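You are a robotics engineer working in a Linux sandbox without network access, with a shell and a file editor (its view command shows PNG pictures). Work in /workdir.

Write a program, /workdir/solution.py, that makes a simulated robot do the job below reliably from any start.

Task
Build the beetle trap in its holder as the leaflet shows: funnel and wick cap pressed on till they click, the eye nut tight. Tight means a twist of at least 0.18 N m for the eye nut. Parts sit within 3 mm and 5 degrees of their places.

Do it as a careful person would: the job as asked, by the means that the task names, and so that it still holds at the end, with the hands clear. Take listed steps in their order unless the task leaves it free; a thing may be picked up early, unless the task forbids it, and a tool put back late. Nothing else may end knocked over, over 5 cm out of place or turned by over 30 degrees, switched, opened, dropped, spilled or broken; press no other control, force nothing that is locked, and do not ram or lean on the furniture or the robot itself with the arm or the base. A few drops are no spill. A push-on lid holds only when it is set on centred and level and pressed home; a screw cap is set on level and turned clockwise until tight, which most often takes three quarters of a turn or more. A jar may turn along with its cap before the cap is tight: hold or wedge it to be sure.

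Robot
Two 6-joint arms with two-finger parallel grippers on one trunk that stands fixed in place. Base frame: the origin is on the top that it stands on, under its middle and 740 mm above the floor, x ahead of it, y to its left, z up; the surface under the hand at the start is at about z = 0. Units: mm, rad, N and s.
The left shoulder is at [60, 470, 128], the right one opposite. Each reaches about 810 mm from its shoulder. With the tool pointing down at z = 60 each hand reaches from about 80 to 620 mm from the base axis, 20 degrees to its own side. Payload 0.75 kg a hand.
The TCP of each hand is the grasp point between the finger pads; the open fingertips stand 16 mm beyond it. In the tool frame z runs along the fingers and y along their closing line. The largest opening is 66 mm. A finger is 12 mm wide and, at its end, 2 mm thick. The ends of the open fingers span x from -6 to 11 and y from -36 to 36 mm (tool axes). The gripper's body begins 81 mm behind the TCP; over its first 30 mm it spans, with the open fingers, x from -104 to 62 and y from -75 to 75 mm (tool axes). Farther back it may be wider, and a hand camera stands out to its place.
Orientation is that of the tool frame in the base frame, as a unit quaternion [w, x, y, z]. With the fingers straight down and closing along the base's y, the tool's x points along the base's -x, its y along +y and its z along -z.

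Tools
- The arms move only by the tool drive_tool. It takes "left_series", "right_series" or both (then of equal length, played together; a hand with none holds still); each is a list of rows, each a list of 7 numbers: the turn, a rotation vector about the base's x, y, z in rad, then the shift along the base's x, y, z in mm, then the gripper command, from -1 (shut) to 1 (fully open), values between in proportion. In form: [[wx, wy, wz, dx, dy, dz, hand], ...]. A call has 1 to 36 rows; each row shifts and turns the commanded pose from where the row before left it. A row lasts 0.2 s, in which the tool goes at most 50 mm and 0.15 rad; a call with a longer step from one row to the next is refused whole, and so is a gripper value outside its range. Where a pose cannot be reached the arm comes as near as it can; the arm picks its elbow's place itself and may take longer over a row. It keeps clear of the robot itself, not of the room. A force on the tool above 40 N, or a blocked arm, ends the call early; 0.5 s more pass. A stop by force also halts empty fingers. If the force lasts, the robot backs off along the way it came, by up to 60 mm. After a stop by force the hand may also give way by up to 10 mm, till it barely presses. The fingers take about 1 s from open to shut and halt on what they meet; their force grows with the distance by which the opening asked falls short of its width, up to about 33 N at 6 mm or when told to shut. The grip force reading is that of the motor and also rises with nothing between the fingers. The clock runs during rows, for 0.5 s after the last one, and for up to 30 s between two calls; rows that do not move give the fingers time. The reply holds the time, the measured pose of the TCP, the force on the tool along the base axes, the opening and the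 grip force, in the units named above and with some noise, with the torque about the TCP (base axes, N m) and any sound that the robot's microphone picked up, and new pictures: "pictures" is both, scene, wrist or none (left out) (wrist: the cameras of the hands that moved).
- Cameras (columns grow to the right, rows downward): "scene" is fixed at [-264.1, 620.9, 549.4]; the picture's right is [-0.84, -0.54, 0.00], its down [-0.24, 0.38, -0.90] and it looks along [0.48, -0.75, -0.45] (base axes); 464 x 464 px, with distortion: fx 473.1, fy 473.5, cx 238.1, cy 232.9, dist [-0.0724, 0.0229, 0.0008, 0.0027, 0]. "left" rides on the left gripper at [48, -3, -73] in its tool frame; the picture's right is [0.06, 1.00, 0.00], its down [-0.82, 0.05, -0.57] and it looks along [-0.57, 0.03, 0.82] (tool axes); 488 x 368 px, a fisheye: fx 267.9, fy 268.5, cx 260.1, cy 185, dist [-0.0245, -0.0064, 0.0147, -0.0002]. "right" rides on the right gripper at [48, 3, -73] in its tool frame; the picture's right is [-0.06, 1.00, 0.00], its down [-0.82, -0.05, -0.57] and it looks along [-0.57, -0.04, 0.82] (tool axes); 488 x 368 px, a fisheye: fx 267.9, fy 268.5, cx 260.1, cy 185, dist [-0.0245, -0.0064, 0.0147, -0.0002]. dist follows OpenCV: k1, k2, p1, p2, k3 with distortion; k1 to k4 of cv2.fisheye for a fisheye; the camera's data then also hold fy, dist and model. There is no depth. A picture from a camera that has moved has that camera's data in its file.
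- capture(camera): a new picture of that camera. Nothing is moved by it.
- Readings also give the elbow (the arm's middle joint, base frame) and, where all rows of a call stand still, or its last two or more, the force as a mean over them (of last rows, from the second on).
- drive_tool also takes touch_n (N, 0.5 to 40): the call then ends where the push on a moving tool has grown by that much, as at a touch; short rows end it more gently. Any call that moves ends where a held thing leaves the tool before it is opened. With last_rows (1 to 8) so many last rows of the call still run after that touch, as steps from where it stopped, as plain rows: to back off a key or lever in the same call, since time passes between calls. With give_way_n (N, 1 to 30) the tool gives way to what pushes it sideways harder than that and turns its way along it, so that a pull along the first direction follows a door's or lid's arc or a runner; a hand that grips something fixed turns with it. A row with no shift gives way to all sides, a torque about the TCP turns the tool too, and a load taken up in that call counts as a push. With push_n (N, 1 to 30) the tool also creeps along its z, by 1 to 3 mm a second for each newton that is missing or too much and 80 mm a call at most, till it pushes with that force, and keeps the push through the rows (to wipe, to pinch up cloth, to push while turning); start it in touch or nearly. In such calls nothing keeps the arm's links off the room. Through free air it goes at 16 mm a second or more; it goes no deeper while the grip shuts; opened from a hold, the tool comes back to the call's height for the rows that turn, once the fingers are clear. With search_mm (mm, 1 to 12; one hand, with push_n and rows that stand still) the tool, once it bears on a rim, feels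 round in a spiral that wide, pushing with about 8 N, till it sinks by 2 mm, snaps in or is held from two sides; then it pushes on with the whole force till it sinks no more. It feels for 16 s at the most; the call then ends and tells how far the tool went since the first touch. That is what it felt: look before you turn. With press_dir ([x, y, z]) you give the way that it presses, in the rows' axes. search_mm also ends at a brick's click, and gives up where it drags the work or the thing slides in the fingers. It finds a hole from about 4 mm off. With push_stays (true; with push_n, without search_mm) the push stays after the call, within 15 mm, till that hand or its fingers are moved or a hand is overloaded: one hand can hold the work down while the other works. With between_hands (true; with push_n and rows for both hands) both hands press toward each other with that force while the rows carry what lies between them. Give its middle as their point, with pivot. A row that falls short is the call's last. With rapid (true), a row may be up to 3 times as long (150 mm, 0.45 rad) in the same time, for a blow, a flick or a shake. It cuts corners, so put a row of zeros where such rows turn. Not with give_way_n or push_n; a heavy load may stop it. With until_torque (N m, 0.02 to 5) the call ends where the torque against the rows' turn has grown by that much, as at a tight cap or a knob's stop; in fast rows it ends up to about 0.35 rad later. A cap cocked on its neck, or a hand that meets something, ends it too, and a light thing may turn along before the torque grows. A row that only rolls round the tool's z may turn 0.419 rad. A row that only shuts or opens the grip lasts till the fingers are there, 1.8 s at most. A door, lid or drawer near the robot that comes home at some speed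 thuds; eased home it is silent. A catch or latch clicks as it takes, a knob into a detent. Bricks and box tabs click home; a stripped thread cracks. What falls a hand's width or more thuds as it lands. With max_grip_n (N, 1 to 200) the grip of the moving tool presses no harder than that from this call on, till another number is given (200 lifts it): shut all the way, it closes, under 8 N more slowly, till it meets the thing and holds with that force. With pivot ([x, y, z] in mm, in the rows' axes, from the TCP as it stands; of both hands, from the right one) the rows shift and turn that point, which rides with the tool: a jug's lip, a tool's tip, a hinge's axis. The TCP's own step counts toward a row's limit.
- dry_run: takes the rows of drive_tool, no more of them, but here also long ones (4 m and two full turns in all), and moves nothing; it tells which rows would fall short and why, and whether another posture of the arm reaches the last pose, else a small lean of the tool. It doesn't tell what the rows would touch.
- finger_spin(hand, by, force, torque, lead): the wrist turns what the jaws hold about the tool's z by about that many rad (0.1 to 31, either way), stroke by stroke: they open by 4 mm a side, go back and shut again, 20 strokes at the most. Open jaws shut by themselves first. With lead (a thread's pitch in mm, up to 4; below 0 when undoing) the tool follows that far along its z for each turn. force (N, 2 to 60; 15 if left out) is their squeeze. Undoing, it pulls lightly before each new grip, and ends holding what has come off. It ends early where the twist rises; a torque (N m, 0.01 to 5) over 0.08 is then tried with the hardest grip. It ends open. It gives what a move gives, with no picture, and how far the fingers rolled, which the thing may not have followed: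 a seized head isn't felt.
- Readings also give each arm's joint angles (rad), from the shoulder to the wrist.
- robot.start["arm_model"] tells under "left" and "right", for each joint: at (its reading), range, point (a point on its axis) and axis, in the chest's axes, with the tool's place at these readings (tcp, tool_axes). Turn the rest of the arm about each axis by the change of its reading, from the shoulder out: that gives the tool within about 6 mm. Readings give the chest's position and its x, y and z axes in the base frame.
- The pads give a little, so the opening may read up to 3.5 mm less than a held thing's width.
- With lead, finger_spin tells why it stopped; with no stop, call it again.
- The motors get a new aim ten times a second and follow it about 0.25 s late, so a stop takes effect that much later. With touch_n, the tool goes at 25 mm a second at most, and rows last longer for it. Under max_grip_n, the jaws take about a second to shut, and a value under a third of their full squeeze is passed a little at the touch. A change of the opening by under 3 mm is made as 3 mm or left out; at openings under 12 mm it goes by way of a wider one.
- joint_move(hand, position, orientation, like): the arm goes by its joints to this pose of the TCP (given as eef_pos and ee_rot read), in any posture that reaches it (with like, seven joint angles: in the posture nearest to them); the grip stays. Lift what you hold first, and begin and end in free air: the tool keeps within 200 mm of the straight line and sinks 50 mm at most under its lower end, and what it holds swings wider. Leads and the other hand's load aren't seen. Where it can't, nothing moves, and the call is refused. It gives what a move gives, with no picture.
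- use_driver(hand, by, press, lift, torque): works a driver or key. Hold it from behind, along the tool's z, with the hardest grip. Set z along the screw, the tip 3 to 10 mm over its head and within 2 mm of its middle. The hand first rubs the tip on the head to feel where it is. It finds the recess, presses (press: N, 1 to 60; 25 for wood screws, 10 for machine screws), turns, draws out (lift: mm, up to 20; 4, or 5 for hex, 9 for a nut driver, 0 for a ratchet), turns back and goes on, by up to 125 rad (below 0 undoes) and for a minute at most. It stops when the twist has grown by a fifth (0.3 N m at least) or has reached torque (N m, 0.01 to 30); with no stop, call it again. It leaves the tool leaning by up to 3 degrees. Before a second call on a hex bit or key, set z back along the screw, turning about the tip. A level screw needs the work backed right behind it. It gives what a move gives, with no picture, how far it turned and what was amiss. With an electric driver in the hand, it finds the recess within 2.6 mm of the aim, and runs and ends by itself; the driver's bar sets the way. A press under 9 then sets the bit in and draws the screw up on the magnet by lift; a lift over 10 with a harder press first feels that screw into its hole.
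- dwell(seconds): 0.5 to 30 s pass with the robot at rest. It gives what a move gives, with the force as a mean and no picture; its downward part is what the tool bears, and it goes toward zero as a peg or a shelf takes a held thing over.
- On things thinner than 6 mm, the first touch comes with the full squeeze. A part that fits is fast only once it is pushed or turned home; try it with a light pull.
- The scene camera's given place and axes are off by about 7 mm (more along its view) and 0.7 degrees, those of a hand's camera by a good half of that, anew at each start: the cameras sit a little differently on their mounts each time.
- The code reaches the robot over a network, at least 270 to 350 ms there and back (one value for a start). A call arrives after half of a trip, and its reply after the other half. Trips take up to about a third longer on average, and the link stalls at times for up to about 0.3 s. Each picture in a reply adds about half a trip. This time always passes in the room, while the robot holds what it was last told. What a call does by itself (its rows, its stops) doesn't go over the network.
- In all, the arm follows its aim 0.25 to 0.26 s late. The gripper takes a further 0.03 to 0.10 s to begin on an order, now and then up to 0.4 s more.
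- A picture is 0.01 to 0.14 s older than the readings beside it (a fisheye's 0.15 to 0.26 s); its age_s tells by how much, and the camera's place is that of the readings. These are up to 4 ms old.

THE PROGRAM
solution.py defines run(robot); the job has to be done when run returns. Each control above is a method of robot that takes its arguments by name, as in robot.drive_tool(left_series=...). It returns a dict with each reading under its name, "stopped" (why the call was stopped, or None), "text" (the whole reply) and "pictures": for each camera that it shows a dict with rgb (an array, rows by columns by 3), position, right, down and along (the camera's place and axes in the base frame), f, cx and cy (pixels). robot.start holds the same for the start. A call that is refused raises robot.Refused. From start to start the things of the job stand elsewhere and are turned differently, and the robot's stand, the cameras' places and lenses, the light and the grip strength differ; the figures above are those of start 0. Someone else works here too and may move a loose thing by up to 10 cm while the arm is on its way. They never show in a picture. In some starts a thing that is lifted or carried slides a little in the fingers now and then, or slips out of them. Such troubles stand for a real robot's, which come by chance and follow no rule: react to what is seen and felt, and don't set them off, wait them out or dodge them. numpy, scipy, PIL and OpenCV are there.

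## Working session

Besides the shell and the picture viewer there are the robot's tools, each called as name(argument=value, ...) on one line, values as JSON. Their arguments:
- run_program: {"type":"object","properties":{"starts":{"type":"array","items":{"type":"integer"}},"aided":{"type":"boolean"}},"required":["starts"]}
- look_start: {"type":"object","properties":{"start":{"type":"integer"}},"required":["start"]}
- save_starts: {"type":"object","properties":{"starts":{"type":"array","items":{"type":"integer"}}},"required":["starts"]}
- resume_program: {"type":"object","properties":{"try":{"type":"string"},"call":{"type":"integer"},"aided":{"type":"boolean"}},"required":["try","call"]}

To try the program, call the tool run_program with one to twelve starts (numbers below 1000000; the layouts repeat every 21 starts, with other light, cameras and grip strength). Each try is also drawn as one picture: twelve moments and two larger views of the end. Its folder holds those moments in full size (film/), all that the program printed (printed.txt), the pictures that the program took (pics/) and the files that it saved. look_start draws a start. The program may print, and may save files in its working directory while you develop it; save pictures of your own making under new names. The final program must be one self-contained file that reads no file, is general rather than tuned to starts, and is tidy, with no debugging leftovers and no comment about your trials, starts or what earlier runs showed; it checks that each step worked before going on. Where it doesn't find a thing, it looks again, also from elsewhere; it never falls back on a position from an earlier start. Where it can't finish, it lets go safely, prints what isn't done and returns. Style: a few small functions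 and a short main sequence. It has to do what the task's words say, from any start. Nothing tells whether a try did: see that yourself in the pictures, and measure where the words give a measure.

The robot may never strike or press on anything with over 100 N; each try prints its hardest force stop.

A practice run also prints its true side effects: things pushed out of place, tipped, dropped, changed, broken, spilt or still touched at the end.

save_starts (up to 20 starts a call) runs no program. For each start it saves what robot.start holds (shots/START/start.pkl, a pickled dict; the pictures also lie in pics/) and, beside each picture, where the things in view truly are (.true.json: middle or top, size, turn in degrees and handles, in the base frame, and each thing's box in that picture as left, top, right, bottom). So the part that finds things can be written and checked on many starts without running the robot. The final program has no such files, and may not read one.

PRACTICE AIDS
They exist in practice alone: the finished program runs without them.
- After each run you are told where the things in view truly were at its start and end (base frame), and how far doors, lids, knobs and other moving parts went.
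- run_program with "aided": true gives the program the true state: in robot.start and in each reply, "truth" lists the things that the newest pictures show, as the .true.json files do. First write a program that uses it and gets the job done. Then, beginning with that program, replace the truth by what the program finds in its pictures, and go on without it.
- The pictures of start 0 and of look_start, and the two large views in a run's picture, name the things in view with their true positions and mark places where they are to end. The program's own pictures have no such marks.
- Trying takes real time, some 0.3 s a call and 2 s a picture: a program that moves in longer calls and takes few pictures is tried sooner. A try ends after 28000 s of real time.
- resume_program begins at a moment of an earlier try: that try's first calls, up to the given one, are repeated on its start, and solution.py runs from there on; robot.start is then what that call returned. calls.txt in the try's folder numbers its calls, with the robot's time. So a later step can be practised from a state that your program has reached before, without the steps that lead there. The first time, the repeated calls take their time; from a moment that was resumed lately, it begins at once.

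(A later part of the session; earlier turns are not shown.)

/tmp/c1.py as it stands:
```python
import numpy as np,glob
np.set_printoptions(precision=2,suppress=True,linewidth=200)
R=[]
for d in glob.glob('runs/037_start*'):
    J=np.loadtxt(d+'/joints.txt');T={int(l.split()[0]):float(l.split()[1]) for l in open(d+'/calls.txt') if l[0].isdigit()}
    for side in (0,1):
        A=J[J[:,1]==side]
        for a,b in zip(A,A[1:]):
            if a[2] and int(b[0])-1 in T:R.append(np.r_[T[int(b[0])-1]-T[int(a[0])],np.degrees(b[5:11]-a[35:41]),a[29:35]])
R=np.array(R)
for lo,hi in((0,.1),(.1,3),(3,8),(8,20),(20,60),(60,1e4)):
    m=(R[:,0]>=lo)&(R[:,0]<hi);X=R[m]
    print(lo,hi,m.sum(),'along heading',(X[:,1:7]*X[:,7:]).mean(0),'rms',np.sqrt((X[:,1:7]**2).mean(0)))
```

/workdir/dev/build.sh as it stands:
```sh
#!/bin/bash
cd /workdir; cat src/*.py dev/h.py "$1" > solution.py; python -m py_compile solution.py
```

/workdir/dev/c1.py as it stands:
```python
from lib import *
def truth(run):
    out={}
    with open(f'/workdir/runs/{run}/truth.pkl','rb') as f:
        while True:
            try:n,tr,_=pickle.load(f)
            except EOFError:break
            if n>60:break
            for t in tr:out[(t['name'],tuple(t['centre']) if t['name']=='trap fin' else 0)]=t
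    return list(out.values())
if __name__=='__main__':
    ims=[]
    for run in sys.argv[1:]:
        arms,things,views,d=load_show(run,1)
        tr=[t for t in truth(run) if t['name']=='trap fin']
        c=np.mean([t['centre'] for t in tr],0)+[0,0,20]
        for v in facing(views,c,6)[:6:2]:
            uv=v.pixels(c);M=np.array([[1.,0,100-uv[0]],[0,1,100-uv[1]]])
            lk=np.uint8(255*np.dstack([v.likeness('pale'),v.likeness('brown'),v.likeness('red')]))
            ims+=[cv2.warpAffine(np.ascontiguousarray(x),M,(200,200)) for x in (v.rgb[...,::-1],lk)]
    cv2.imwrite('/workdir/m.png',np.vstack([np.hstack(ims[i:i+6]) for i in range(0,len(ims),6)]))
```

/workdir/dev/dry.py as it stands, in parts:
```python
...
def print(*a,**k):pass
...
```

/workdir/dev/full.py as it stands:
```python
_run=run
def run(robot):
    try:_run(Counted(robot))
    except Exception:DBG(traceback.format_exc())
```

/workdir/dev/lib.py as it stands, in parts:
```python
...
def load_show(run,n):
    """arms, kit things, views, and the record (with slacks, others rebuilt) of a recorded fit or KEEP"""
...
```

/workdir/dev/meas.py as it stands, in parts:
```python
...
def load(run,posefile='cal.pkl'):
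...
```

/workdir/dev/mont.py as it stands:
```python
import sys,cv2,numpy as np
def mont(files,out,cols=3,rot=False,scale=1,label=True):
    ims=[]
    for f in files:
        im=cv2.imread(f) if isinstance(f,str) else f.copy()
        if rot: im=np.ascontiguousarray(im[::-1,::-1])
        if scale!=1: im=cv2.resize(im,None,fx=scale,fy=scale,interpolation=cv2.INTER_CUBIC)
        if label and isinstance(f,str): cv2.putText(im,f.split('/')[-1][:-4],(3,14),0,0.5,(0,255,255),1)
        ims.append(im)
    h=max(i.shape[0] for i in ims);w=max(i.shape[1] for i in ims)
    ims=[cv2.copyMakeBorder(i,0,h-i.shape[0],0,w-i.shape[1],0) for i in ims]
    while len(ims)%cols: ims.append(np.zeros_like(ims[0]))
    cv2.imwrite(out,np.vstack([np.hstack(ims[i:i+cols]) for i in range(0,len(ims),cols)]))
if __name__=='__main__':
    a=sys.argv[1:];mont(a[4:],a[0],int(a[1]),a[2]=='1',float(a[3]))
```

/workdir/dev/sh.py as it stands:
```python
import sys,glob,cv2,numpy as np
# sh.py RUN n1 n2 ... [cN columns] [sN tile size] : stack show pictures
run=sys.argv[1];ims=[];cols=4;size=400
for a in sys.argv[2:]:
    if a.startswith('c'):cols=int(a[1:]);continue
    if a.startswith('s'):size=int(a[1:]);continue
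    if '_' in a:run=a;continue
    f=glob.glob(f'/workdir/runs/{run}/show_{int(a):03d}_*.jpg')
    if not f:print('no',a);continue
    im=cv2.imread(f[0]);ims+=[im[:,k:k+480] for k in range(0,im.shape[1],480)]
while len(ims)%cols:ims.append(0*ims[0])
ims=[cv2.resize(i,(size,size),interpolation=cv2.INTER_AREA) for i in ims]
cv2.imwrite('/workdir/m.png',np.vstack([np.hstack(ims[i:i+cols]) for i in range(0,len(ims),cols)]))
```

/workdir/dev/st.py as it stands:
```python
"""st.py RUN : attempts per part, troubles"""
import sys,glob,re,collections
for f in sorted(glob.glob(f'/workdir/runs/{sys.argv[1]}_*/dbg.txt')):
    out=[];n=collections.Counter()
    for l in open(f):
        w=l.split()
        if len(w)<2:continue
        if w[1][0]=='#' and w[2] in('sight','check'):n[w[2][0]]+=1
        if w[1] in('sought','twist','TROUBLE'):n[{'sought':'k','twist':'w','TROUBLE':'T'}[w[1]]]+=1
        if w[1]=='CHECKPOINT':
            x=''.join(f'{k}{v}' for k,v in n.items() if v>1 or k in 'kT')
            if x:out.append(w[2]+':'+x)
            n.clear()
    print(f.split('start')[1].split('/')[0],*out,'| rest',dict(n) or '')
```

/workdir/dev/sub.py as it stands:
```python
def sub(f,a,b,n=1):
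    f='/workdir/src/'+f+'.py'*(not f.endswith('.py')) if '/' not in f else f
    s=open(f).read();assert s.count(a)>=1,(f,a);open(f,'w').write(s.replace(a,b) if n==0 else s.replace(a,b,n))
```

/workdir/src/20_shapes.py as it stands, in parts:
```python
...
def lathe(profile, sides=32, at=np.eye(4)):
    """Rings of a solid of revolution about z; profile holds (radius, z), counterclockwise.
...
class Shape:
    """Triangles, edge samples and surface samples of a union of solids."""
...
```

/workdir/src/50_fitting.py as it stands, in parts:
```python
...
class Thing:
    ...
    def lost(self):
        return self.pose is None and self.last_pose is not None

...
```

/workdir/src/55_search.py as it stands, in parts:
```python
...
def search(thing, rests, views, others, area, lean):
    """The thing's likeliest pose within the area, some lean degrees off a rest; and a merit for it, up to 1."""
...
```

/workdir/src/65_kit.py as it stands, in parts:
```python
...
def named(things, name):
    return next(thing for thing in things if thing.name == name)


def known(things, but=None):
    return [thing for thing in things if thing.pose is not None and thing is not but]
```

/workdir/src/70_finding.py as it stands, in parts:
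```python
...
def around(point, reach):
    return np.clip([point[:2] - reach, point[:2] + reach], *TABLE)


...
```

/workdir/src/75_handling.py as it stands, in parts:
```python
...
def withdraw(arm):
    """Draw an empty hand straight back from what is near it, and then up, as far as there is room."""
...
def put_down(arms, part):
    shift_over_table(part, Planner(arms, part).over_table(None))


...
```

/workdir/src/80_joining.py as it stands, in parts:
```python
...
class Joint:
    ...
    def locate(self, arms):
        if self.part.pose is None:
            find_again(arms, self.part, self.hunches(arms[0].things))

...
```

```bash
cd /workdir && cat dev/lib.py dev/c3.py; ls runs/048_start46/show_05*; export OMP_NUM_THREADS=1 OPENBLAS_NUM_THREADS=1; python dev/sh.py 048_start46 55 57 58
```

```text
"""offline loading of the sources and of recorded runs"""
import pickle,sys,time,glob,os
sys.path.insert(0,'/workdir/dev')
from mont import mont
for f in sorted(glob.glob('/workdir/src/*.py')):exec(compile(open(f).read(),f,'exec'))
np.set_printoptions(precision=2,suppress=True,linewidth=170)
import traceback
DBG=SHOW=CHECKPOINT=KEEP=lambda *a:None
class FakeRobot:
    def __init__(s,start):s.start=start
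def load_survey(s,fresh=False):
    L=pickle.load(open(f'/workdir/data/s{s}/log.pkl','rb'));r=FakeRobot(pickle.load(open(f'/workdir/data/s{s}/start.pkl','rb')))
    things=[];arms=[Arm(r,'left',things),Arm(r,'right',things)];arms[0].other,arms[1].other=arms[::-1];views=[View(arms[l['side']=='right'],l['reply']['pictures'][l['side']]) for l in L]
    f=f'/workdir/data/calib{s}.pkl'
    if fresh or not os.path.exists(f):
        calibrate(arms,views);pickle.dump(([a.errors for a in arms],[v.pose for v in views]),open(f,'wb'))
    else:
        E,P=pickle.load(open(f,'rb'))
        for a,e in zip(arms,E):a.errors=e;learn_looks(a,[v for v in views if v.arm is a])
        for v,p in zip(views,P):v.pose=p
    truth={}
    for l in L:
        for t in l['reply'].get('truth',[]):truth[(t['name'],tuple(t['centre']) if t['name']=='trap fin' else 0)]=t
    return arms,views,list(truth.values())
SHAPES={'catch jar':JAR,'drain strainer':STRAINER,'trap fin':FIN,'trap roof':ROOF,'lure vial':VIAL,'trap funnel':FUNNEL,'eye nut':NUT,'wick cap':CAP}
def overlay(v,things,size=400,half=None,others=(),label='',draw=True):
    uv=[seen_edges(v,t,[*things,*others,*v.hands])[1] for t in things];al=np.vstack(uv)
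    if not len(al):al=v.pixels(things[0].middle)[None]
    if half==0:al=uv[0] if len(uv[0]) else al
    c=(al.max(0)+al.min(0))/2;h=half or (al.max(0)-al.min(0)).max()*.55+6
    s=size/(2*h)*(-1 if v.pose[2,1]>0 else 1);M=np.array([[s,0,size/2-s*c[0]],[0,s,size/2-s*c[1]]])
    im=cv2.warpAffine(np.ascontiguousarray(v.rgb[...,::-1]),M,(size,size),flags=cv2.INTER_CUBIC);im=(255*(im/255.)**.75).astype(np.uint8)
    for u,col in zip(uv,itertools.cycle([(255,255,0),(0,255,0),(0,255,255),(255,128,128)])):
        for p in (u@M[:,:2].T+M[:,2])[:9999*draw]:cv2.circle(im,tuple(int(x*8) for x in p),6,col,-1,cv2.LINE_AA,3)
    cv2.putText(im,str(label),(3,14),0,.45,(0,255,255),1);return im
def true_pose(t):
    n=t['name'];c=t['centre'];T=shift(*c)@about(Z_AXIS,t['yaw'])
    if n=='eye nut':return T@about(X_AXIS,t['tilt'])@shift(0,0,-25.5)
    if t['tilt']>2:return None
    return T@shift(0,0,-t['size'][2]/2)
def load_world(s):
    r=FakeRobot(pickle.load(open(f'/workdir/data/s{s}/start.pkl','rb')));arms,things=set_up(r);st=pickle.load(open(f'/workdir/data/world{s}.pkl','rb'))
    for t in things:t.pose=st['things'].get(t.name)
    for a,e,w in zip(arms,st['errors'],st['wood']):a.errors,a.wood=e,w
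    return arms,things
def load_show(run,n):
    """arms, kit things, views, and the record (with slacks, others rebuilt) of a recorded fit or KEEP"""
    d=pickle.load(open(f'/workdir/runs/{run}/show_{n:03d}.pkl','rb'))
    f=f'/workdir/runs/{run}/start.pkl'
    r=FakeRobot(pickle.load(open(f if os.path.exists(f) else '/workdir/data/s0/start.pkl','rb')));arms,things=set_up(r)
    ck=glob.glob(f'/workdir/runs/{run}/ck_*.pkl')
    if ck and not os.path.exists(f):
        for a,x in zip(arms,pickle.load(open(ck[0],'rb'))['arms']):a.lens.__dict__=x['lens'];a.mount=x['mount']
    def T(t):
        name,shape,colour,pose=t
        for k in things:
            if k.name==name and k.pose is None or k.name==name and not isinstance(k,Part):k.pose=pose;return k
        return Thing(name,eval(shape) if shape else None,colour,pose)
    al=[T(t) for t in d['things']]
    for a in arms:
        if a.side in d['arms']:a.errors,a.wood=d['arms'][a.side]
    views=[]
    for v in d['views']:
        a=arms[v['side']=='right']
        V=View(a,dict(r.start['pictures'][a.side],rgb=v['rgb']),[Thing(t[0],eval(t[1]),None,t[3]) for t in v['hands']]);V.pose=v['pose'];V.joints=v['joints'];V.masked=v['masked'];views.append(V)
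    mem=[*al,*views];d['all']=al
    if 'slacks' in d:
        S=[]
        for m,axes,sizes in d['slacks']:
            k=Slack([mem[i] for i in m],axes,0,0);k.sizes=sizes;S.append(k)
        d['slacks']=S;d['others']=[al[i] for i in d['others']];d['result']={mem[i]:p for i,p in d['result'].items()}
    return arms,things,views,d
def build_to(things,last):
    """nominal poses of the trap up to and including the named part"""
    N=lambda k:named(things,k);H=N('holder').pose;H=min((H@Q for Q in QUARTERS),key=lambda T:-T[0,0]);F=H@shift(z=74.5);R=F@about(Z_AXIS,-90)@shift(z=160.5)
    for n,p in [('jar',H@shift(z=8)),('strainer',H@shift(z=11)),('funnel',F),*[(f'fin {k+1}',F@QUARTERS[k]@shift(39,0,42.5)) for k in range(4)],('roof',R),('nut',R@shift(z=24)),('vial',R@shift(30,-30,-29)),('cap',R@shift(30,-30,21))]:
        N(n).pose=p;N(n).joined=True
        if n==last:break
    return N
from lib import *
from c1 import truth
ims=[]
for a in sys.argv[1:]:
    run,name=a.split(':')
    arms,things,views,d=load_show(run,1)
    c=np.array([t['centre'] for t in truth(run) if name in t['name']][0],float)
    h={'cap':25,'nut':35,'strainer':45,'jar':60,'roof':100}[name]
    for v in facing(views,c,8)[:8:2]:
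        s=75/h;uv=v.pixels(c);M=np.array([[s,0,75-s*uv[0]],[0,s,75-s*uv[1]]])
        lk=np.uint8(255*np.dstack([v.likeness('pale'),v.likeness('amber'),v.likeness('red')]))
        ims+=[cv2.warpAffine(np.ascontiguousarray(x),M,(150,150)) for x in (v.rgb[...,::-1],lk)]
    while len(ims)%8:ims.append(0*ims[0])
cv2.imwrite('/workdir/m.png',np.vstack([np.hstack(ims[i:i+8]) for i in range(0,len(ims),8)]))
runs/048_start46/show_050.pkl
runs/048_start46/show_051.pkl
runs/048_start46/show_052.pkl
runs/048_start46/show_052_recheck.jpg
runs/048_start46/show_053.pkl
runs/048_start46/show_054.pkl
runs/048_start46/show_054_shows_at.jpg
runs/048_start46/show_055.pkl
runs/048_start46/show_055_recheck.jpg
runs/048_start46/show_056.pkl
runs/048_start46/show_056_watch_hold.jpg
runs/048_start46/show_057.pkl
runs/048_start46/show_057_recheck.jpg
runs/048_start46/show_058.pkl
runs/048_start46/show_058_sight.jpg
runs/048_start46/show_059.pkl
runs/048_start46/show_059_sight.jpg
```

View /workdir/m.png

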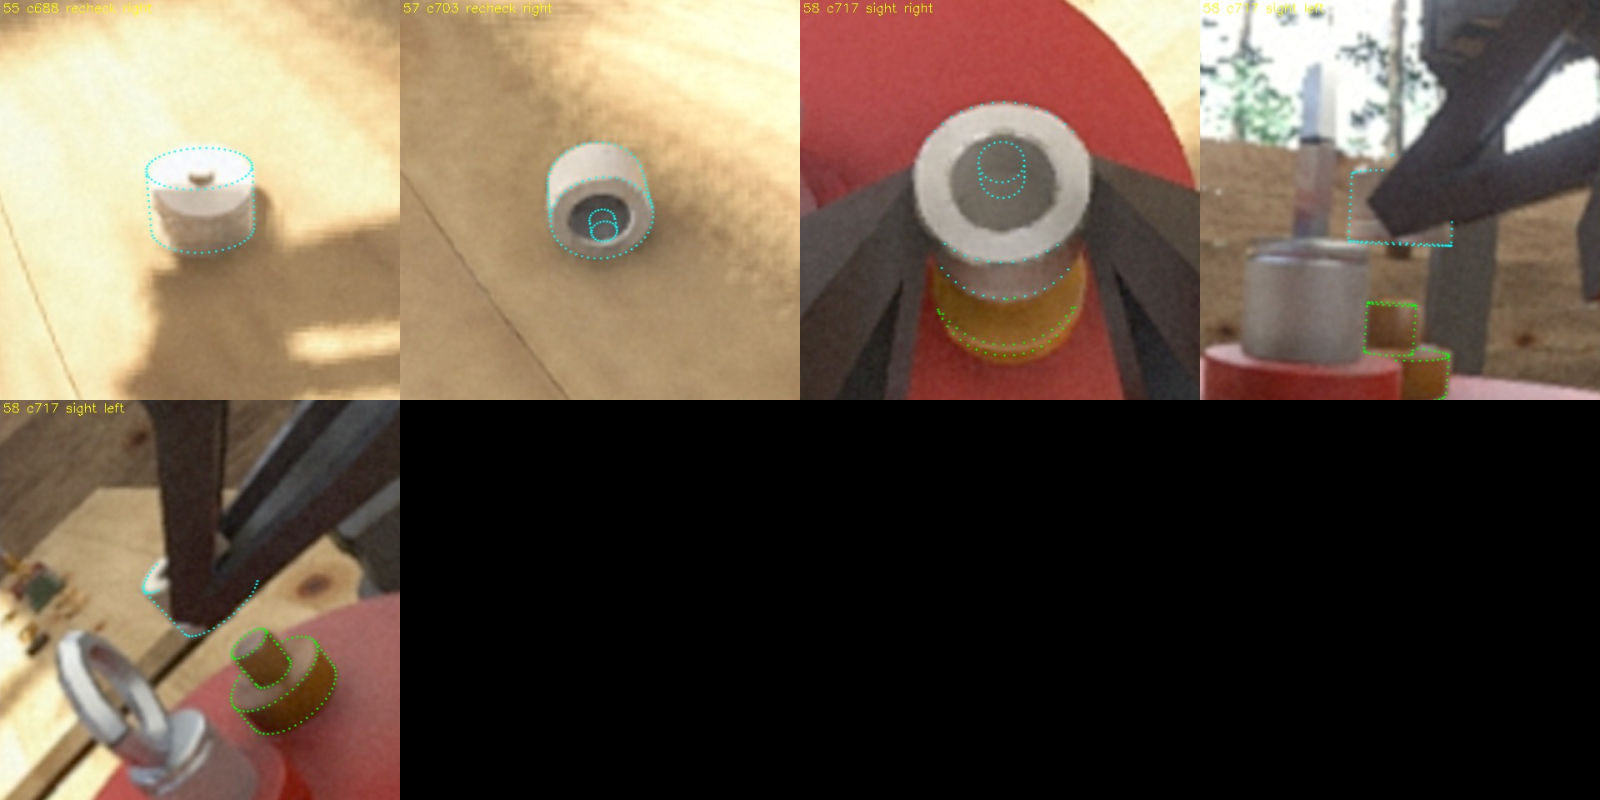

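```bash
cd /workdir && rm -rf /tmp/src_bak6 && cp -r src /tmp/src_bak6 && cd dev && export OMP_NUM_THREADS=1 OPENBLAS_NUM_THREADS=1 && cat > e1.py <<'E'
from lib import *
for n in (50,51,53):
    arms,things,views,d=load_show('048_start46',n)
    cap=named(things,'cap');cap.pose=None
    out=[]
    for lie,r in zip(('up','side','down'),cap.rests+cap.falls):
        m,p=search(cap,[r],views,known(things),around(np.array([408,-360.]),60),.5)
        out.append('%s %.2f'%(lie,m))
    print(n,len(views),out)
E
python e1.py
python - <<'E'
from sub import sub
sub('25_parts','CAP = Shape([lathe([(0, 0), (11, 0),','CAP = Shape([lathe([(0, .1), (6.7, .1), (6.7, 0), (11, 0),')
E
python e1.py
```

```text
50 15 ['up 0.55', 'side 0.47', 'down 0.58']
51 15 ['up 0.51', 'side 0.45', 'down 0.56']
53 18 ['up 0.54', 'side 0.44', 'down 0.56']
50 15 ['up 0.56', 'side 0.46', 'down 0.49']
51 15 ['up 0.52', 'side 0.46', 'down 0.47']
53 18 ['up 0.54', 'side 0.46', 'down 0.46']
```

```bash
cd /workdir/dev && python - <<'E'
from sub import sub
sub('80_joining','return arm.clicked if self.clicks else height < 2.5','return arm.clicked if self.clicks else height < max(2.5, self.entry / 15)')
sub('90_main','''        if part.lost:
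            step.locate(arms)
''','')
sub('90_main','''def persist(arms, action, tries=8):
    """Carry out the action; after a trouble get clear and try again, now and then with a new grip."""
    for attempt in range(1, tries + 1):
        try:
            for arm in arms if attempt > 1 else ():
                withdraw(arm)
                if arm.load and arm.load.stands and attempt % 2:
                    put_down(arms, arm.load)
            return action()
''','''def recover(arms, steps, new_grip):
    """After a trouble: get the hands clear, set down what needs a new grip, and find what was lost."""
    for arm in arms:
        withdraw(arm)
        if new_grip and arm.load and arm.load.stands:
            put_down(arms, arm.load)
    for step in steps:
        if step.part.lost:
            step.locate(arms)


def persist(arms, steps, action, tries=8):
    for attempt in range(1, tries + 1):
        try:
            if attempt > 1 or any(step.part.lost for step in steps):
                recover(arms, steps, attempt % 2)
            return action()
''')
sub('90_main','persist(arms, lambda','persist(arms, steps, lambda',0)
sub('90_main','persist(arms, functools','persist(arms, steps, functools',0)
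E
grep -n "persist(" /workdir/dev/*.py | head; cd /workdir; dev/build.sh dev/full.py
```

```text
/workdir/dev/drop.py:20:        persist(arms,act,3);DBG('GOT IT')
/workdir/dev/dry.py:43:        else:persist(arms,lambda:make_room(arms,steps),3)
/workdir/dev/dry.py:44:        for step in steps:persist(arms,functools.partial(step.make,arms),3)
/workdir/dev/res.py:7:            persist(arms,functools.partial(step.make,arms));CHECKPOINT(arms,step.part.name.replace(' ',''))
```

run_program(starts=[46,57,145,58,59,60,61,62,66,67,68,69], aided=true)

```text
start 46: the program ran to its end; ended at 1811 s after 579 calls; force stops 0; side effects: none; picture: runs/049_start46/film.png
truly, at the start (base frame, mm): catch jar middle [150.0, -62.0, 38.0], turned -49.0 degrees; drain strainer middle [391.0, -234.0, 29.0], turned 94.0 degrees; trap fin middle [308.0, 172.0, 70.0], turned -27.0 degrees; trap fin middle [287.0, 132.0, 70.0], turned -27.0 degrees; trap fin middle [267.0, 91.0, 70.0], turned -27.0 degrees; trap fin middle [247.0, 51.0, 70.0], turned -27.0 degrees; trap roof middle [356.0, -613.0, 12.0], turned 30.0 degrees; lure vial middle [409.0, 54.0, 30.0], turned -53.0 degrees; trap funnel middle [16.0, -216.0, 77.0], turned 156.0 degrees; eye nut middle [331.0, -328.0, 8.0], turned 71.0 degrees; wick cap middle [409.0, -359.0, 10.0], turned 132.0 degrees; trap leaflet middle [589.0, -197.0, 133.0], turned -100.0 degrees; fin rack middle [256.0, 122.0, 22.0], turned -117.0 degrees
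truly, at the end (base frame, mm): catch jar middle [290.0, -139.0, 46.0], turned -90.0 degrees; trap fin middle [289.0, -179.0, 179.0], turned -90.0 degrees; trap fin middle [250.0, -139.0, 179.0], turned -180.0 degrees; trap fin middle [290.0, -99.0, 179.0], turned 90.0 degrees; trap fin middle [329.0, -140.0, 179.0], turned -1.0 degrees; trap roof middle [290.0, -139.0, 247.0], turned -90.0 degrees; lure vial middle [409.0, 54.0, 30.0], turned -53.0 degrees; trap funnel middle [290.0, -139.0, 174.0], turned 180.0 degrees; eye nut middle [331.0, -328.0, 8.0], turned 71.0 degrees; wick cap middle [291.0, -141.0, 271.0], turned 0.0 degrees; fin rack middle [256.0, 121.0, 22.0], turned -117.0 degrees
the nut is not to be seen; trying again
the nut is not to be seen; trying again
the nut is not to be seen; trying again
the nut is not to be seen; trying again
the nut does not show on the stud; trying again
the nut does not show on the stud; trying again
the nut does not show on the stud; trying again
the nut does not show on the stud
Stopped: giving up
Not fitted: nut, vial, cap

start 57: the program ran to its end; ended at 2089 s after 659 calls; force stops 0; side effects: none; picture: runs/049_start57/film.png
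truly, at the start (base frame, mm): catch jar middle [76.0, -230.0, 38.0], turned 14.0 degrees; drain strainer middle [125.0, -136.0, 29.0], turned -12.0 degrees; trap fin middle [308.0, 211.0, 70.0], turned 31.0 degrees; trap fin middle [331.0, 172.0, 70.0], turned 31.0 degrees; trap fin middle [354.0, 133.0, 70.0], turned 31.0 degrees; trap fin middle [377.0, 94.0, 70.0], turned 31.0 degrees; trap roof middle [486.0, -571.0, 12.0], turned -100.0 degrees; lure vial middle [159.0, 52.0, 30.0], turned -122.0 degrees; trap funnel middle [309.0, -358.0, 77.0], turned 167.0 degrees; eye nut middle [239.0, -221.0, 8.0], turned -128.0 degrees; wick cap middle [354.0, -579.0, 10.0], turned 126.0 degrees; fin rack middle [322.0, 140.0, 22.0], turned -59.0 degrees
truly, at the end (base frame, mm): catch jar middle [290.0, -140.0, 46.0], turned 89.0 degrees; trap fin middle [290.0, -180.0, 179.0], turned -91.0 degrees; trap fin middle [251.0, -139.0, 179.0], turned 179.0 degrees; trap fin middle [291.0, -101.0, 179.0], turned 89.0 degrees; trap fin middle [330.0, -141.0, 179.0], turned -1.0 degrees; trap roof middle [290.0, -140.0, 247.0], turned -92.0 degrees; lure vial middle [258.0, -168.0, 237.0], turned -56.0 degrees; trap funnel middle [290.0, -140.0, 174.0], turned 179.0 degrees; eye nut middle [290.0, -140.0, 284.0], turned 159.0 degrees; wick cap middle [258.0, -168.0, 267.0], turned 126.0 degrees; fin rack middle [322.0, 140.0, 22.0], turned -59.0 degrees
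the hand missed the cap; trying again
the cap is not where it was; trying again
The trap is built.

start 145: the program ran to its end; ended at 1727 s after 548 calls; force stops 0; side effects: none; picture: runs/049_start145/film.png
truly, at the start (base frame, mm): catch jar middle [253.0, -18.0, 38.0], turned 4.0 degrees; drain strainer middle [391.0, 33.0, 29.0], turned -150.0 degrees; trap fin middle [253.0, 242.0, 70.0], turned 3.0 degrees; trap fin middle [256.0, 197.0, 70.0], turned 3.0 degrees; trap fin middle [258.0, 152.0, 70.0], turned 3.0 degrees; trap fin middle [261.0, 107.0, 70.0], turned 3.0 degrees; trap roof middle [331.0, -549.0, 12.0], turned -67.0 degrees; lure vial middle [83.0, -215.0, 30.0], turned -2.0 degrees; trap funnel middle [284.0, -268.0, 77.0], turned -179.0 degrees; eye nut middle [176.0, -273.0, 8.0], turned -57.0 degrees; wick cap middle [232.0, -392.0, 10.0], turned 7.0 degrees; fin rack middle [233.0, 174.0, 22.0], turned -87.0 degrees
truly, at the end (base frame, mm): catch jar middle [290.0, -140.0, 46.0], turned -1.0 degrees; trap fin middle [290.0, -180.0, 179.0], turned -91.0 degrees; trap fin middle [250.0, -139.0, 179.0], turned 179.0 degrees; trap fin middle [291.0, -100.0, 179.0], turned 89.0 degrees; trap fin middle [330.0, -141.0, 179.0], turned -1.0 degrees; trap roof middle [290.0, -140.0, 247.0], turned -91.0 degrees; lure vial middle [259.0, -169.0, 237.0], turned -82.0 degrees; trap funnel middle [290.0, -140.0, 174.0], turned 179.0 degrees; eye nut middle [290.0, -140.0, 284.0], turned -169.0 degrees; wick cap middle [259.0, -169.0, 267.0], turned -97.0 degrees; fin rack middle [233.0, 174.0, 22.0], turned -87.0 degrees
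the hand missed the nut; trying again
The trap is built.

start 58: the program ran to its end; ended at 1698 s after 557 calls; force stops 1, the hardest at 40 N; side effects: none; picture: runs/049_start58/film.png
truly, at the start (base frame, mm): catch jar middle [96.0, -20.0, 38.0], turned -38.0 degrees; drain strainer middle [428.0, -90.0, 29.0], turned 108.0 degrees; trap fin middle [425.0, 180.0, 70.0], turned -34.0 degrees; trap fin middle [400.0, 143.0, 70.0], turned -34.0 degrees; trap fin middle [375.0, 106.0, 70.0], turned -34.0 degrees; trap fin middle [349.0, 68.0, 70.0], turned -34.0 degrees; trap roof middle [389.0, -526.0, 12.0], turned 11.0 degrees; lure vial middle [142.0, 181.0, 30.0], turned -149.0 degrees; trap funnel middle [207.0, -259.0, 77.0], turned -165.0 degrees; eye nut middle [187.0, -379.0, 8.0], turned 167.0 degrees; wick cap middle [360.0, -227.0, 10.0], turned 141.0 degrees; fin rack middle [368.0, 138.0, 22.0], turned -124.0 degrees; trap leaflet middle [633.0, -110.0, 133.0], turned -82.0 degrees
truly, at the end (base frame, mm): catch jar middle [291.0, -140.0, 46.0], turned 0.0 degrees; trap fin middle [292.0, -180.0, 179.0], turned -89.0 degrees; trap fin middle [252.0, -140.0, 179.0], turned -180.0 degrees; trap fin middle [290.0, -100.0, 179.0], turned 91.0 degrees; trap fin middle [331.0, -139.0, 179.0], turned 0.0 degrees; trap roof middle [291.0, -139.0, 247.0], turned -90.0 degrees; lure vial middle [261.0, -170.0, 237.0], turned -80.0 degrees; trap funnel middle [291.0, -140.0, 174.0], turned -89.0 degrees; eye nut middle [291.0, -140.0, 284.0], turned 162.0 degrees; wick cap middle [261.0, -170.0, 267.0], turned 55.0 degrees; fin rack middle [369.0, 139.0, 22.0], turned -124.0 degrees
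The trap is built.

start 59: the program ran to its end; ended at 2432 s after 767 calls; force stops 0; side effects: none; picture: runs/049_start59/film.png
truly, at the start (base frame, mm): catch jar middle [131.0, -114.0, 38.0], turned -74.0 degrees; drain strainer middle [374.0, 109.0, 29.0], turned 65.0 degrees; trap fin middle [249.0, 233.0, 70.0], turned -28.0 degrees; trap fin middle [227.0, 193.0, 70.0], turned -28.0 degrees; trap fin middle [206.0, 154.0, 70.0], turned -28.0 degrees; trap fin middle [185.0, 114.0, 70.0], turned -28.0 degrees; trap roof middle [321.0, -497.0, 12.0], turned -100.0 degrees; lure vial middle [425.0, 276.0, 30.0], turned -51.0 degrees; trap funnel middle [410.0, -268.0, 77.0], turned -88.0 degrees; eye nut middle [134.0, -343.0, 8.0], turned -140.0 degrees; wick cap middle [177.0, -191.0, 10.0], turned -75.0 degrees; fin rack middle [196.0, 185.0, 22.0], turned -118.0 degrees; trap leaflet middle [651.0, -163.0, 133.0], turned -102.0 degrees
truly, at the end (base frame, mm): catch jar middle [290.0, -140.0, 46.0], turned -91.0 degrees; trap fin middle [290.0, -180.0, 179.0], turned -91.0 degrees; trap fin middle [250.0, -139.0, 179.0], turned 179.0 degrees; trap fin middle [291.0, -100.0, 179.0], turned 89.0 degrees; trap fin middle [330.0, -141.0, 179.0], turned -1.0 degrees; trap roof middle [291.0, -140.0, 247.0], turned -92.0 degrees; lure vial middle [259.0, -170.0, 237.0], turned -105.0 degrees; trap funnel middle [290.0, -140.0, 174.0], turned -91.0 degrees; eye nut middle [290.0, -140.0, 284.0], turned 159.0 degrees; wick cap middle [259.0, -170.0, 267.0], turned -110.0 degrees; fin rack middle [196.0, 186.0, 22.0], turned -118.0 degrees
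the strainer does not go in; trying again
the cap is not where it was; trying again
The trap is built.

start 60: the program ran to its end; ended at 1663 s after 523 calls; force stops 0; side effects: none; picture: runs/049_start60/film.png
truly, at the start (base frame, mm): catch jar middle [126.0, 5.0, 38.0], turned 122.0 degrees; drain strainer middle [205.0, -320.0, 29.0], turned 94.0 degrees; trap fin middle [351.0, 167.0, 70.0], turned -14.0 degrees; trap fin middle [340.0, 124.0, 70.0], turned -14.0 degrees; trap fin middle [329.0, 80.0, 70.0], turned -14.0 degrees; trap fin middle [318.0, 36.0, 70.0], turned -14.0 degrees; trap roof middle [441.0, -538.0, 12.0], turned -144.0 degrees; lure vial middle [355.0, -116.0, 30.0], turned -28.0 degrees; trap funnel middle [325.0, -361.0, 77.0], turned -100.0 degrees; eye nut middle [189.0, -390.0, 8.0], turned 139.0 degrees; wick cap middle [-1.0, -329.0, 10.0], turned -48.0 degrees; fin rack middle [312.0, 107.0, 22.0], turned -104.0 degrees
truly, at the end (base frame, mm): catch jar middle [240.0, -140.0, 46.0], turned 89.0 degrees; drain strainer middle [241.0, -139.0, 41.0], turned -1.0 degrees; trap fin middle [240.0, -180.0, 179.0], turned -91.0 degrees; trap fin middle [200.0, -139.0, 179.0], turned 179.0 degrees; trap fin middle [241.0, -101.0, 179.0], turned 89.0 degrees; trap fin middle [280.0, -140.0, 179.0], turned -1.0 degrees; trap roof middle [240.0, -140.0, 247.0], turned -91.0 degrees; lure vial middle [210.0, -170.0, 237.0], turned 168.0 degrees; trap funnel middle [240.0, -140.0, 174.0], turned -1.0 degrees; eye nut middle [240.0, -140.0, 284.0], turned 73.0 degrees; wick cap middle [210.0, -170.0, 267.0], turned -118.0 degrees; fin rack middle [311.0, 107.0, 22.0], turned -104.0 degrees
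The trap is built.

start 61: the program ran to its end; ended at 2003 s after 655 calls; force stops 0; side effects: none; picture: runs/049_start61/film.png
truly, at the start (base frame, mm): catch jar middle [253.0, -18.0, 38.0], turned 4.0 degrees; drain strainer middle [391.0, 33.0, 29.0], turned -150.0 degrees; trap fin middle [253.0, 242.0, 70.0], turned 3.0 degrees; trap fin middle [256.0, 197.0, 70.0], turned 3.0 degrees; trap fin middle [258.0, 152.0, 70.0], turned 3.0 degrees; trap fin middle [261.0, 107.0, 70.0], turned 3.0 degrees; trap roof middle [331.0, -549.0, 12.0], turned -67.0 degrees; lure vial middle [83.0, -215.0, 30.0], turned -2.0 degrees; trap funnel middle [284.0, -268.0, 77.0], turned -179.0 degrees; eye nut middle [176.0, -273.0, 8.0], turned -57.0 degrees; wick cap middle [232.0, -392.0, 10.0], turned 7.0 degrees; fin rack middle [233.0, 174.0, 22.0], turned -87.0 degrees; trap leaflet middle [615.0, -42.0, 133.0], turned -107.0 degrees
truly, at the end (base frame, mm): catch jar middle [290.0, -140.0, 46.0], turned -1.0 degrees; trap fin middle [290.0, -180.0, 179.0], turned -91.0 degrees; trap fin middle [250.0, -139.0, 179.0], turned 179.0 degrees; trap fin middle [291.0, -102.0, 179.0], turned 88.0 degrees; trap fin middle [330.0, -141.0, 179.0], turned -2.0 degrees; trap roof middle [290.0, -140.0, 247.0], turned -92.0 degrees; lure vial middle [259.0, -169.0, 237.0], turned -52.0 degrees; trap funnel middle [290.0, -140.0, 174.0], turned -91.0 degrees; eye nut middle [290.0, -140.0, 284.0], turned -170.0 degrees; wick cap middle [259.0, -169.0, 267.0], turned -151.0 degrees; fin rack middle [233.0, 173.0, 22.0], turned -87.0 degrees
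the strainer is not where it was; trying again
The trap is built.

start 62: the program ran to its end; ended at 1787 s after 569 calls; force stops 0; side effects: none; picture: runs/049_start62/film.png
truly, at the start (base frame, mm): catch jar middle [163.0, -26.0, 38.0], turned 90.0 degrees; drain strainer middle [428.0, 33.0, 29.0], turned -60.0 degrees; trap fin middle [292.0, 240.0, 70.0], turned -1.0 degrees; trap fin middle [291.0, 195.0, 70.0], turned -1.0 degrees; trap fin middle [291.0, 150.0, 70.0], turned -1.0 degrees; trap fin middle [290.0, 105.0, 70.0], turned -1.0 degrees; trap roof middle [264.0, -531.0, 12.0], turned 97.0 degrees; lure vial middle [242.0, -3.0, 30.0], turned -130.0 degrees; trap funnel middle [190.0, -265.0, 77.0], turned -176.0 degrees; eye nut middle [169.0, -108.0, 8.0], turned -135.0 degrees; wick cap middle [387.0, -242.0, 10.0], turned -143.0 degrees; fin rack middle [267.0, 173.0, 22.0], turned -91.0 degrees; trap leaflet middle [608.0, -162.0, 133.0], turned -94.0 degrees
truly, at the end (base frame, mm): catch jar middle [291.0, -140.0, 46.0], turned 90.0 degrees; trap fin middle [291.0, -180.0, 179.0], turned -89.0 degrees; trap fin middle [251.0, -140.0, 179.0], turned 180.0 degrees; trap fin middle [291.0, -100.0, 179.0], turned 90.0 degrees; trap fin middle [330.0, -140.0, 179.0], turned 0.0 degrees; trap roof middle [290.0, -140.0, 247.0], turned -90.0 degrees; lure vial middle [261.0, -171.0, 237.0], turned -127.0 degrees; trap funnel middle [291.0, -140.0, 174.0], turned -90.0 degrees; eye nut middle [291.0, -140.0, 284.0], turned 163.0 degrees; wick cap middle [261.0, -171.0, 267.0], turned -84.0 degrees; fin rack middle [267.0, 173.0, 22.0], turned -91.0 degrees
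The trap is built.

start 66: the program ran to its end; ended at 2019 s after 640 calls; force stops 0; side effects: none; picture: runs/049_start66/film.png
truly, at the start (base frame, mm): catch jar middle [138.0, 282.0, 38.0], turned 58.0 degrees; drain strainer middle [403.0, 235.0, 29.0], turned 92.0 degrees; trap fin middle [308.0, 230.0, 70.0], turned -3.0 degrees; trap fin middle [306.0, 185.0, 70.0], turned -3.0 degrees; trap fin middle [304.0, 140.0, 70.0], turned -3.0 degrees; trap fin middle [302.0, 95.0, 70.0], turned -3.0 degrees; trap roof middle [288.0, -394.0, 12.0], turned 100.0 degrees; lure vial middle [372.0, 0.0, 30.0], turned -58.0 degrees; trap funnel middle [152.0, -46.0, 77.0], turned 151.0 degrees; eye nut middle [408.0, -200.0, 8.0], turned 133.0 degrees; wick cap middle [152.0, -349.0, 10.0], turned 2.0 degrees; fin rack middle [281.0, 163.0, 22.0], turned -93.0 degrees; trap leaflet middle [576.0, 77.0, 133.0], turned -91.0 degrees
truly, at the end (base frame, mm): catch jar middle [290.0, -40.0, 46.0], turned -91.0 degrees; trap fin middle [290.0, -80.0, 179.0], turned -91.0 degrees; trap fin middle [251.0, -39.0, 179.0], turned 179.0 degrees; trap fin middle [291.0, 0.0, 179.0], turned 89.0 degrees; trap fin middle [330.0, -40.0, 179.0], turned -1.0 degrees; trap roof middle [291.0, -40.0, 247.0], turned -91.0 degrees; lure vial middle [261.0, -70.0, 237.0], turned 28.0 degrees; trap funnel middle [290.0, -40.0, 174.0], turned -91.0 degrees; eye nut middle [290.0, -40.0, 284.0], turned 161.0 degrees; wick cap middle [261.0, -70.0, 267.0], turned -145.0 degrees; fin rack middle [281.0, 164.0, 22.0], turned -93.0 degrees
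the hand missed the cap; trying again
the cap is not where it was; trying again
The trap is built.

start 67: the program ran to its end; ended at 1877 s after 589 calls; force stops 0; side effects: none; picture: runs/049_start67/film.png
truly, at the start (base frame, mm): catch jar middle [150.0, -62.0, 38.0], turned -49.0 degrees; drain strainer middle [391.0, -234.0, 29.0], turned 94.0 degrees; trap fin middle [308.0, 172.0, 70.0], turned -27.0 degrees; trap fin middle [287.0, 132.0, 70.0], turned -27.0 degrees; trap fin middle [267.0, 91.0, 70.0], turned -27.0 degrees; trap fin middle [247.0, 51.0, 70.0], turned -27.0 degrees; trap roof middle [356.0, -613.0, 12.0], turned 30.0 degrees; lure vial middle [409.0, 54.0, 30.0], turned -53.0 degrees; trap funnel middle [16.0, -216.0, 77.0], turned 156.0 degrees; eye nut middle [331.0, -328.0, 8.0], turned 71.0 degrees; wick cap middle [409.0, -359.0, 10.0], turned 132.0 degrees; trap leaflet middle [589.0, -197.0, 133.0], turned -100.0 degrees
truly, at the end (base frame, mm): catch jar middle [290.0, -140.0, 46.0], turned -91.0 degrees; drain strainer middle [291.0, -139.0, 41.0], turned 0.0 degrees; trap fin middle [290.0, -179.0, 179.0], turned -90.0 degrees; trap fin middle [251.0, -139.0, 179.0], turned 179.0 degrees; trap fin middle [291.0, -100.0, 179.0], turned 90.0 degrees; trap fin middle [330.0, -140.0, 179.0], turned -1.0 degrees; trap roof middle [291.0, -140.0, 247.0], turned -92.0 degrees; lure vial middle [260.0, -168.0, 237.0], turned -156.0 degrees; trap funnel middle [290.0, -140.0, 174.0], turned -91.0 degrees; eye nut middle [290.0, -140.0, 284.0], turned 41.0 degrees; wick cap middle [260.0, -168.0, 267.0], turned 128.0 degrees; fin rack middle [256.0, 123.0, 22.0], turned -116.0 degrees
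the roof slipped out of the hand; trying again
The trap is built.

start 68: the program ran to its end; ended at 1773 s after 552 calls; force stops 0; side effects: none; picture: runs/049_start68/film.png
truly, at the start (base frame, mm): catch jar middle [108.0, -156.0, 38.0], turned -155.0 degrees; drain strainer middle [103.0, -69.0, 29.0], turned -78.0 degrees; trap fin middle [327.0, 184.0, 70.0], turned -12.0 degrees; trap fin middle [317.0, 141.0, 70.0], turned -12.0 degrees; trap fin middle [308.0, 97.0, 70.0], turned -12.0 degrees; trap fin middle [298.0, 53.0, 70.0], turned -12.0 degrees; trap roof middle [323.0, -400.0, 12.0], turned 81.0 degrees; lure vial middle [166.0, 108.0, 30.0], turned -24.0 degrees; trap funnel middle [403.0, -207.0, 77.0], turned -74.0 degrees; eye nut middle [145.0, -239.0, 8.0], turned -17.0 degrees; wick cap middle [234.0, -599.0, 10.0], turned -23.0 degrees; fin rack middle [289.0, 124.0, 22.0], turned -102.0 degrees
truly, at the end (base frame, mm): catch jar middle [290.0, -139.0, 46.0], turned -90.0 degrees; drain strainer middle [291.0, -139.0, 41.0], turned -1.0 degrees; trap fin middle [290.0, -179.0, 179.0], turned -90.0 degrees; trap fin middle [250.0, -139.0, 179.0], turned 180.0 degrees; trap fin middle [290.0, -101.0, 179.0], turned 90.0 degrees; trap fin middle [330.0, -140.0, 179.0], turned 0.0 degrees; trap roof middle [290.0, -140.0, 247.0], turned -91.0 degrees; lure vial middle [260.0, -169.0, 237.0], turned -147.0 degrees; trap funnel middle [290.0, -139.0, 174.0], turned -90.0 degrees; eye nut middle [290.0, -139.0, 284.0], turned -167.0 degrees; wick cap middle [260.0, -169.0, 267.0], turned -138.0 degrees; fin rack middle [289.0, 122.0, 22.0], turned -102.0 degrees
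The trap is built.

start 69: the program ran to its end; ended at 1722 s after 537 calls; force stops 0; side effects: none; picture: runs/049_start69/film.png
truly, at the start (base frame, mm): catch jar middle [166.0, -38.0, 38.0], turned 152.0 degrees; drain strainer middle [437.0, -287.0, 29.0], turned 54.0 degrees; trap fin middle [337.0, 169.0, 70.0], turned 23.0 degrees; trap fin middle [355.0, 128.0, 70.0], turned 23.0 degrees; trap fin middle [372.0, 86.0, 70.0], turned 23.0 degrees; trap fin middle [389.0, 45.0, 70.0], turned 23.0 degrees; trap roof middle [367.0, -545.0, 12.0], turned -119.0 degrees; lure vial middle [454.0, -176.0, 30.0], turned -136.0 degrees; trap funnel middle [169.0, -208.0, 77.0], turned 144.0 degrees; eye nut middle [170.0, -325.0, 8.0], turned -142.0 degrees; wick cap middle [193.0, -566.0, 10.0], turned 110.0 degrees; fin rack middle [341.0, 98.0, 22.0], turned -67.0 degrees; trap leaflet middle [617.0, -174.0, 133.0], turned -95.0 degrees
truly, at the end (base frame, mm): catch jar middle [290.0, -140.0, 46.0], turned 90.0 degrees; trap fin middle [290.0, -180.0, 179.0], turned -90.0 degrees; trap fin middle [250.0, -140.0, 179.0], turned -180.0 degrees; trap fin middle [290.0, -100.0, 179.0], turned 90.0 degrees; trap fin middle [330.0, -140.0, 179.0], turned 0.0 degrees; trap roof middle [290.0, -140.0, 247.0], turned -93.0 degrees; lure vial middle [258.0, -168.0, 237.0], turned 1.0 degrees; trap funnel middle [290.0, -140.0, 174.0], turned -90.0 degrees; eye nut middle [290.0, -140.0, 284.0], turned -168.0 degrees; wick cap middle [258.0, -168.0, 267.0], turned -160.0 degrees
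The trap is built.
```

```bash
cd /workdir && export OMP_NUM_THREADS=1 OPENBLAS_NUM_THREADS=1 && python dev/st.py 049; grep -n "find \|TROUBLE\|KEEP" runs/049_start46/dbg.txt | cut -c1-120 | head -50; cd dev && python c3.py 049_start46:nut 049_start46:cap
```

```text
145 nut:T1s3c2w10 | rest 
46 | rest {'T': 8, 's': 1, 'c': 1}
57 roof:s3 nut:c2w10 cap:T2 | rest 
58 fin2:s3 nut:c2w10 | rest 
59 strainer:s13T1 fin1:s3 nut:c2w10 cap:T1 | rest 
60 nut:c2w10 | rest 
61 strainer:T1 nut:s9c2w10 | rest 
62 fin2:s3 nut:s3c2w10 | rest 
66 strainer:s3 nut:c2w10 cap:T2 | rest 
67 fin3:s2 roof:T1 nut:c2w10 | rest 
68 jar:s3 nut:c2w10 | rest 
69 nut:c2w10 | rest 
1:c56 find roof 0.62 [361.1 -610.4 -0.2] 0.30
2:c56 find fin tops 0.63 [278.0 112.7 -1.1] 0.16
3:c56 find funnel 0.61 [-54.2 -183.1 18.3] 53.88
4:c56 find holder 0.60 [291.8 -138.6 -0.9] 0.37
5:c56 find leaflet 0.52 [581.7 -194.7 -0.1] 0.50
6:c56 find jar 0.56 [151.4 -60.8 -0.1] 0.20
7:c56 find strainer 0.51 [394.1 -231.1 -0.3] 0.09
8:c56 find cap 0.62 [322.5 -321.7 -0.2] 0.07
9:c56 find nut 0.35 [611.1 11.5 14.0] 103.99
10:c56 find nut 0.00 False False
11:c56 find nut 0.17 [337.1 -189.8 36.1] 0.43
12:c56 find vial 0.41 [409.8 56.3 -0.1] 0.37
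13:c56 KEEP 1
168:c387 KEEP 28
169:c387 find nut 0.36 [410.9 -357.5 -0.5] 0.24
170:c387 find nut 0.00 False False
171:c387 find nut 0.15 [331.8 -191.6 35.7] 0.10
172:c387 TROUBLE the nut is not to be seen
173:c422 KEEP 29
174:c422 find nut 0.39 [411.0 -356.4 -0.5] 0.36
175:c422 find nut 0.00 False False
176:c422 find nut 0.16 [332.2 -188.7 35.9] 0.09
177:c422 TROUBLE the nut is not to be seen
178:c457 KEEP 30
179:c457 find nut 0.35 [585.2 16.5 13.8] 103.89
180:c457 find nut 0.00 False False
181:c457 find nut 0.15 [334.7 -192.7 35.9] 0.10
182:c457 TROUBLE the nut is not to be seen
183:c492 KEEP 31
184:c492 find nut 0.34 [411.0 -356.3 -0.3] 0.18
185:c492 find nut 0.00 False False
186:c492 find nut 0.16 [332.0 -189.6 35.6] 0.08
187:c492 TROUBLE the nut is not to be seen
188:c527 KEEP 32
189:c527 find nut 0.36 [411.1 -356.8 -0.4] 0.35
210:c563 TROUBLE the nut does not show on the stud
212:c568 TROUBLE the nut does not show on the stud
214:c573 TROUBLE the nut does not show on the stud
216:c578 TROUBLE the nut does not show on the stud
```

View /workdir/m.png

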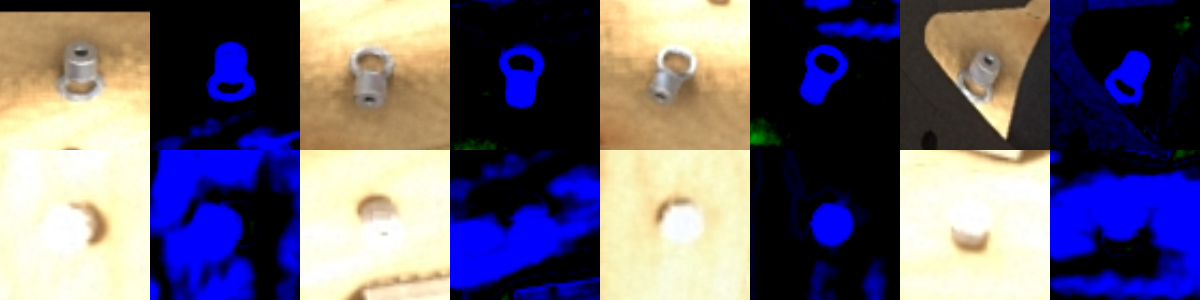

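```bash
cd /workdir/dev && cat c1.py | head -20; cat c2.py; ls -d ../runs/04[1-9]_* | wc -l; df -h /workdir | tail -1
```

```text
from lib import *
def truth(run):
    out={}
    with open(f'/workdir/runs/{run}/truth.pkl','rb') as f:
        while True:
            try:n,tr,_=pickle.load(f)
            except EOFError:break
            if n>60:break
            for t in tr:out[(t['name'],tuple(t['centre']) if t['name']=='trap fin' else 0)]=t
    return list(out.values())
if __name__=='__main__':
    ims=[]
    for run in sys.argv[1:]:
        arms,things,views,d=load_show(run,1)
        tr=[t for t in truth(run) if t['name']=='trap fin']
        c=np.mean([t['centre'] for t in tr],0)+[0,0,20]
        for v in facing(views,c,6)[:6:2]:
            uv=v.pixels(c);M=np.array([[1.,0,100-uv[0]],[0,1,100-uv[1]]])
            lk=np.uint8(255*np.dstack([v.likeness('pale'),v.likeness('brown'),v.likeness('red')]))
            ims+=[cv2.warpAffine(np.ascontiguousarray(x),M,(200,200)) for x in (v.rgb[...,::-1],lk)]
import lib
from lib import *
from c1 import truth
NAMES={'jar':'catch jar','strainer':'drain strainer','fin':'trap fin','roof':'trap roof','vial':'lure vial','funnel':'trap funnel','nut':'eye nut','cap':'wick cap'}
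for run in sys.argv[1:]:
    arms,things,views,d=load_show(run,1)
    if len(views)<20:print(run,'no survey');continue
    old={t.name:t.pose for t in things}
    for t in things[4:]:t.pose=None
    log=[];lib.DBG=lambda *a:log.append('%s %02d'%(a[1][:4],100*a[2]))
    find_all(views,things);bad=[]
    tr=truth(run) if os.path.exists(f'/workdir/runs/{run}/truth.pkl') else []
    for t in things[4:]:
        if t.pose is None:bad.append(t.name+'?');continue
        c=[x['centre'] for x in tr if x['name']==NAMES.get(t.name.split()[0])] or ([carry(old[t.name],t.shape.middle)] if old[t.name] is not None else [])
        if c:
            e=min(np.linalg.norm(x-t.middle) for x in c)
            if e>6:bad.append('%s:%d'%(t.name,e))
    print(run[:3],run[9:],*log,'|',*bad,flush=True)
68
/dev/vda        252G   12G   70G  14% /
```

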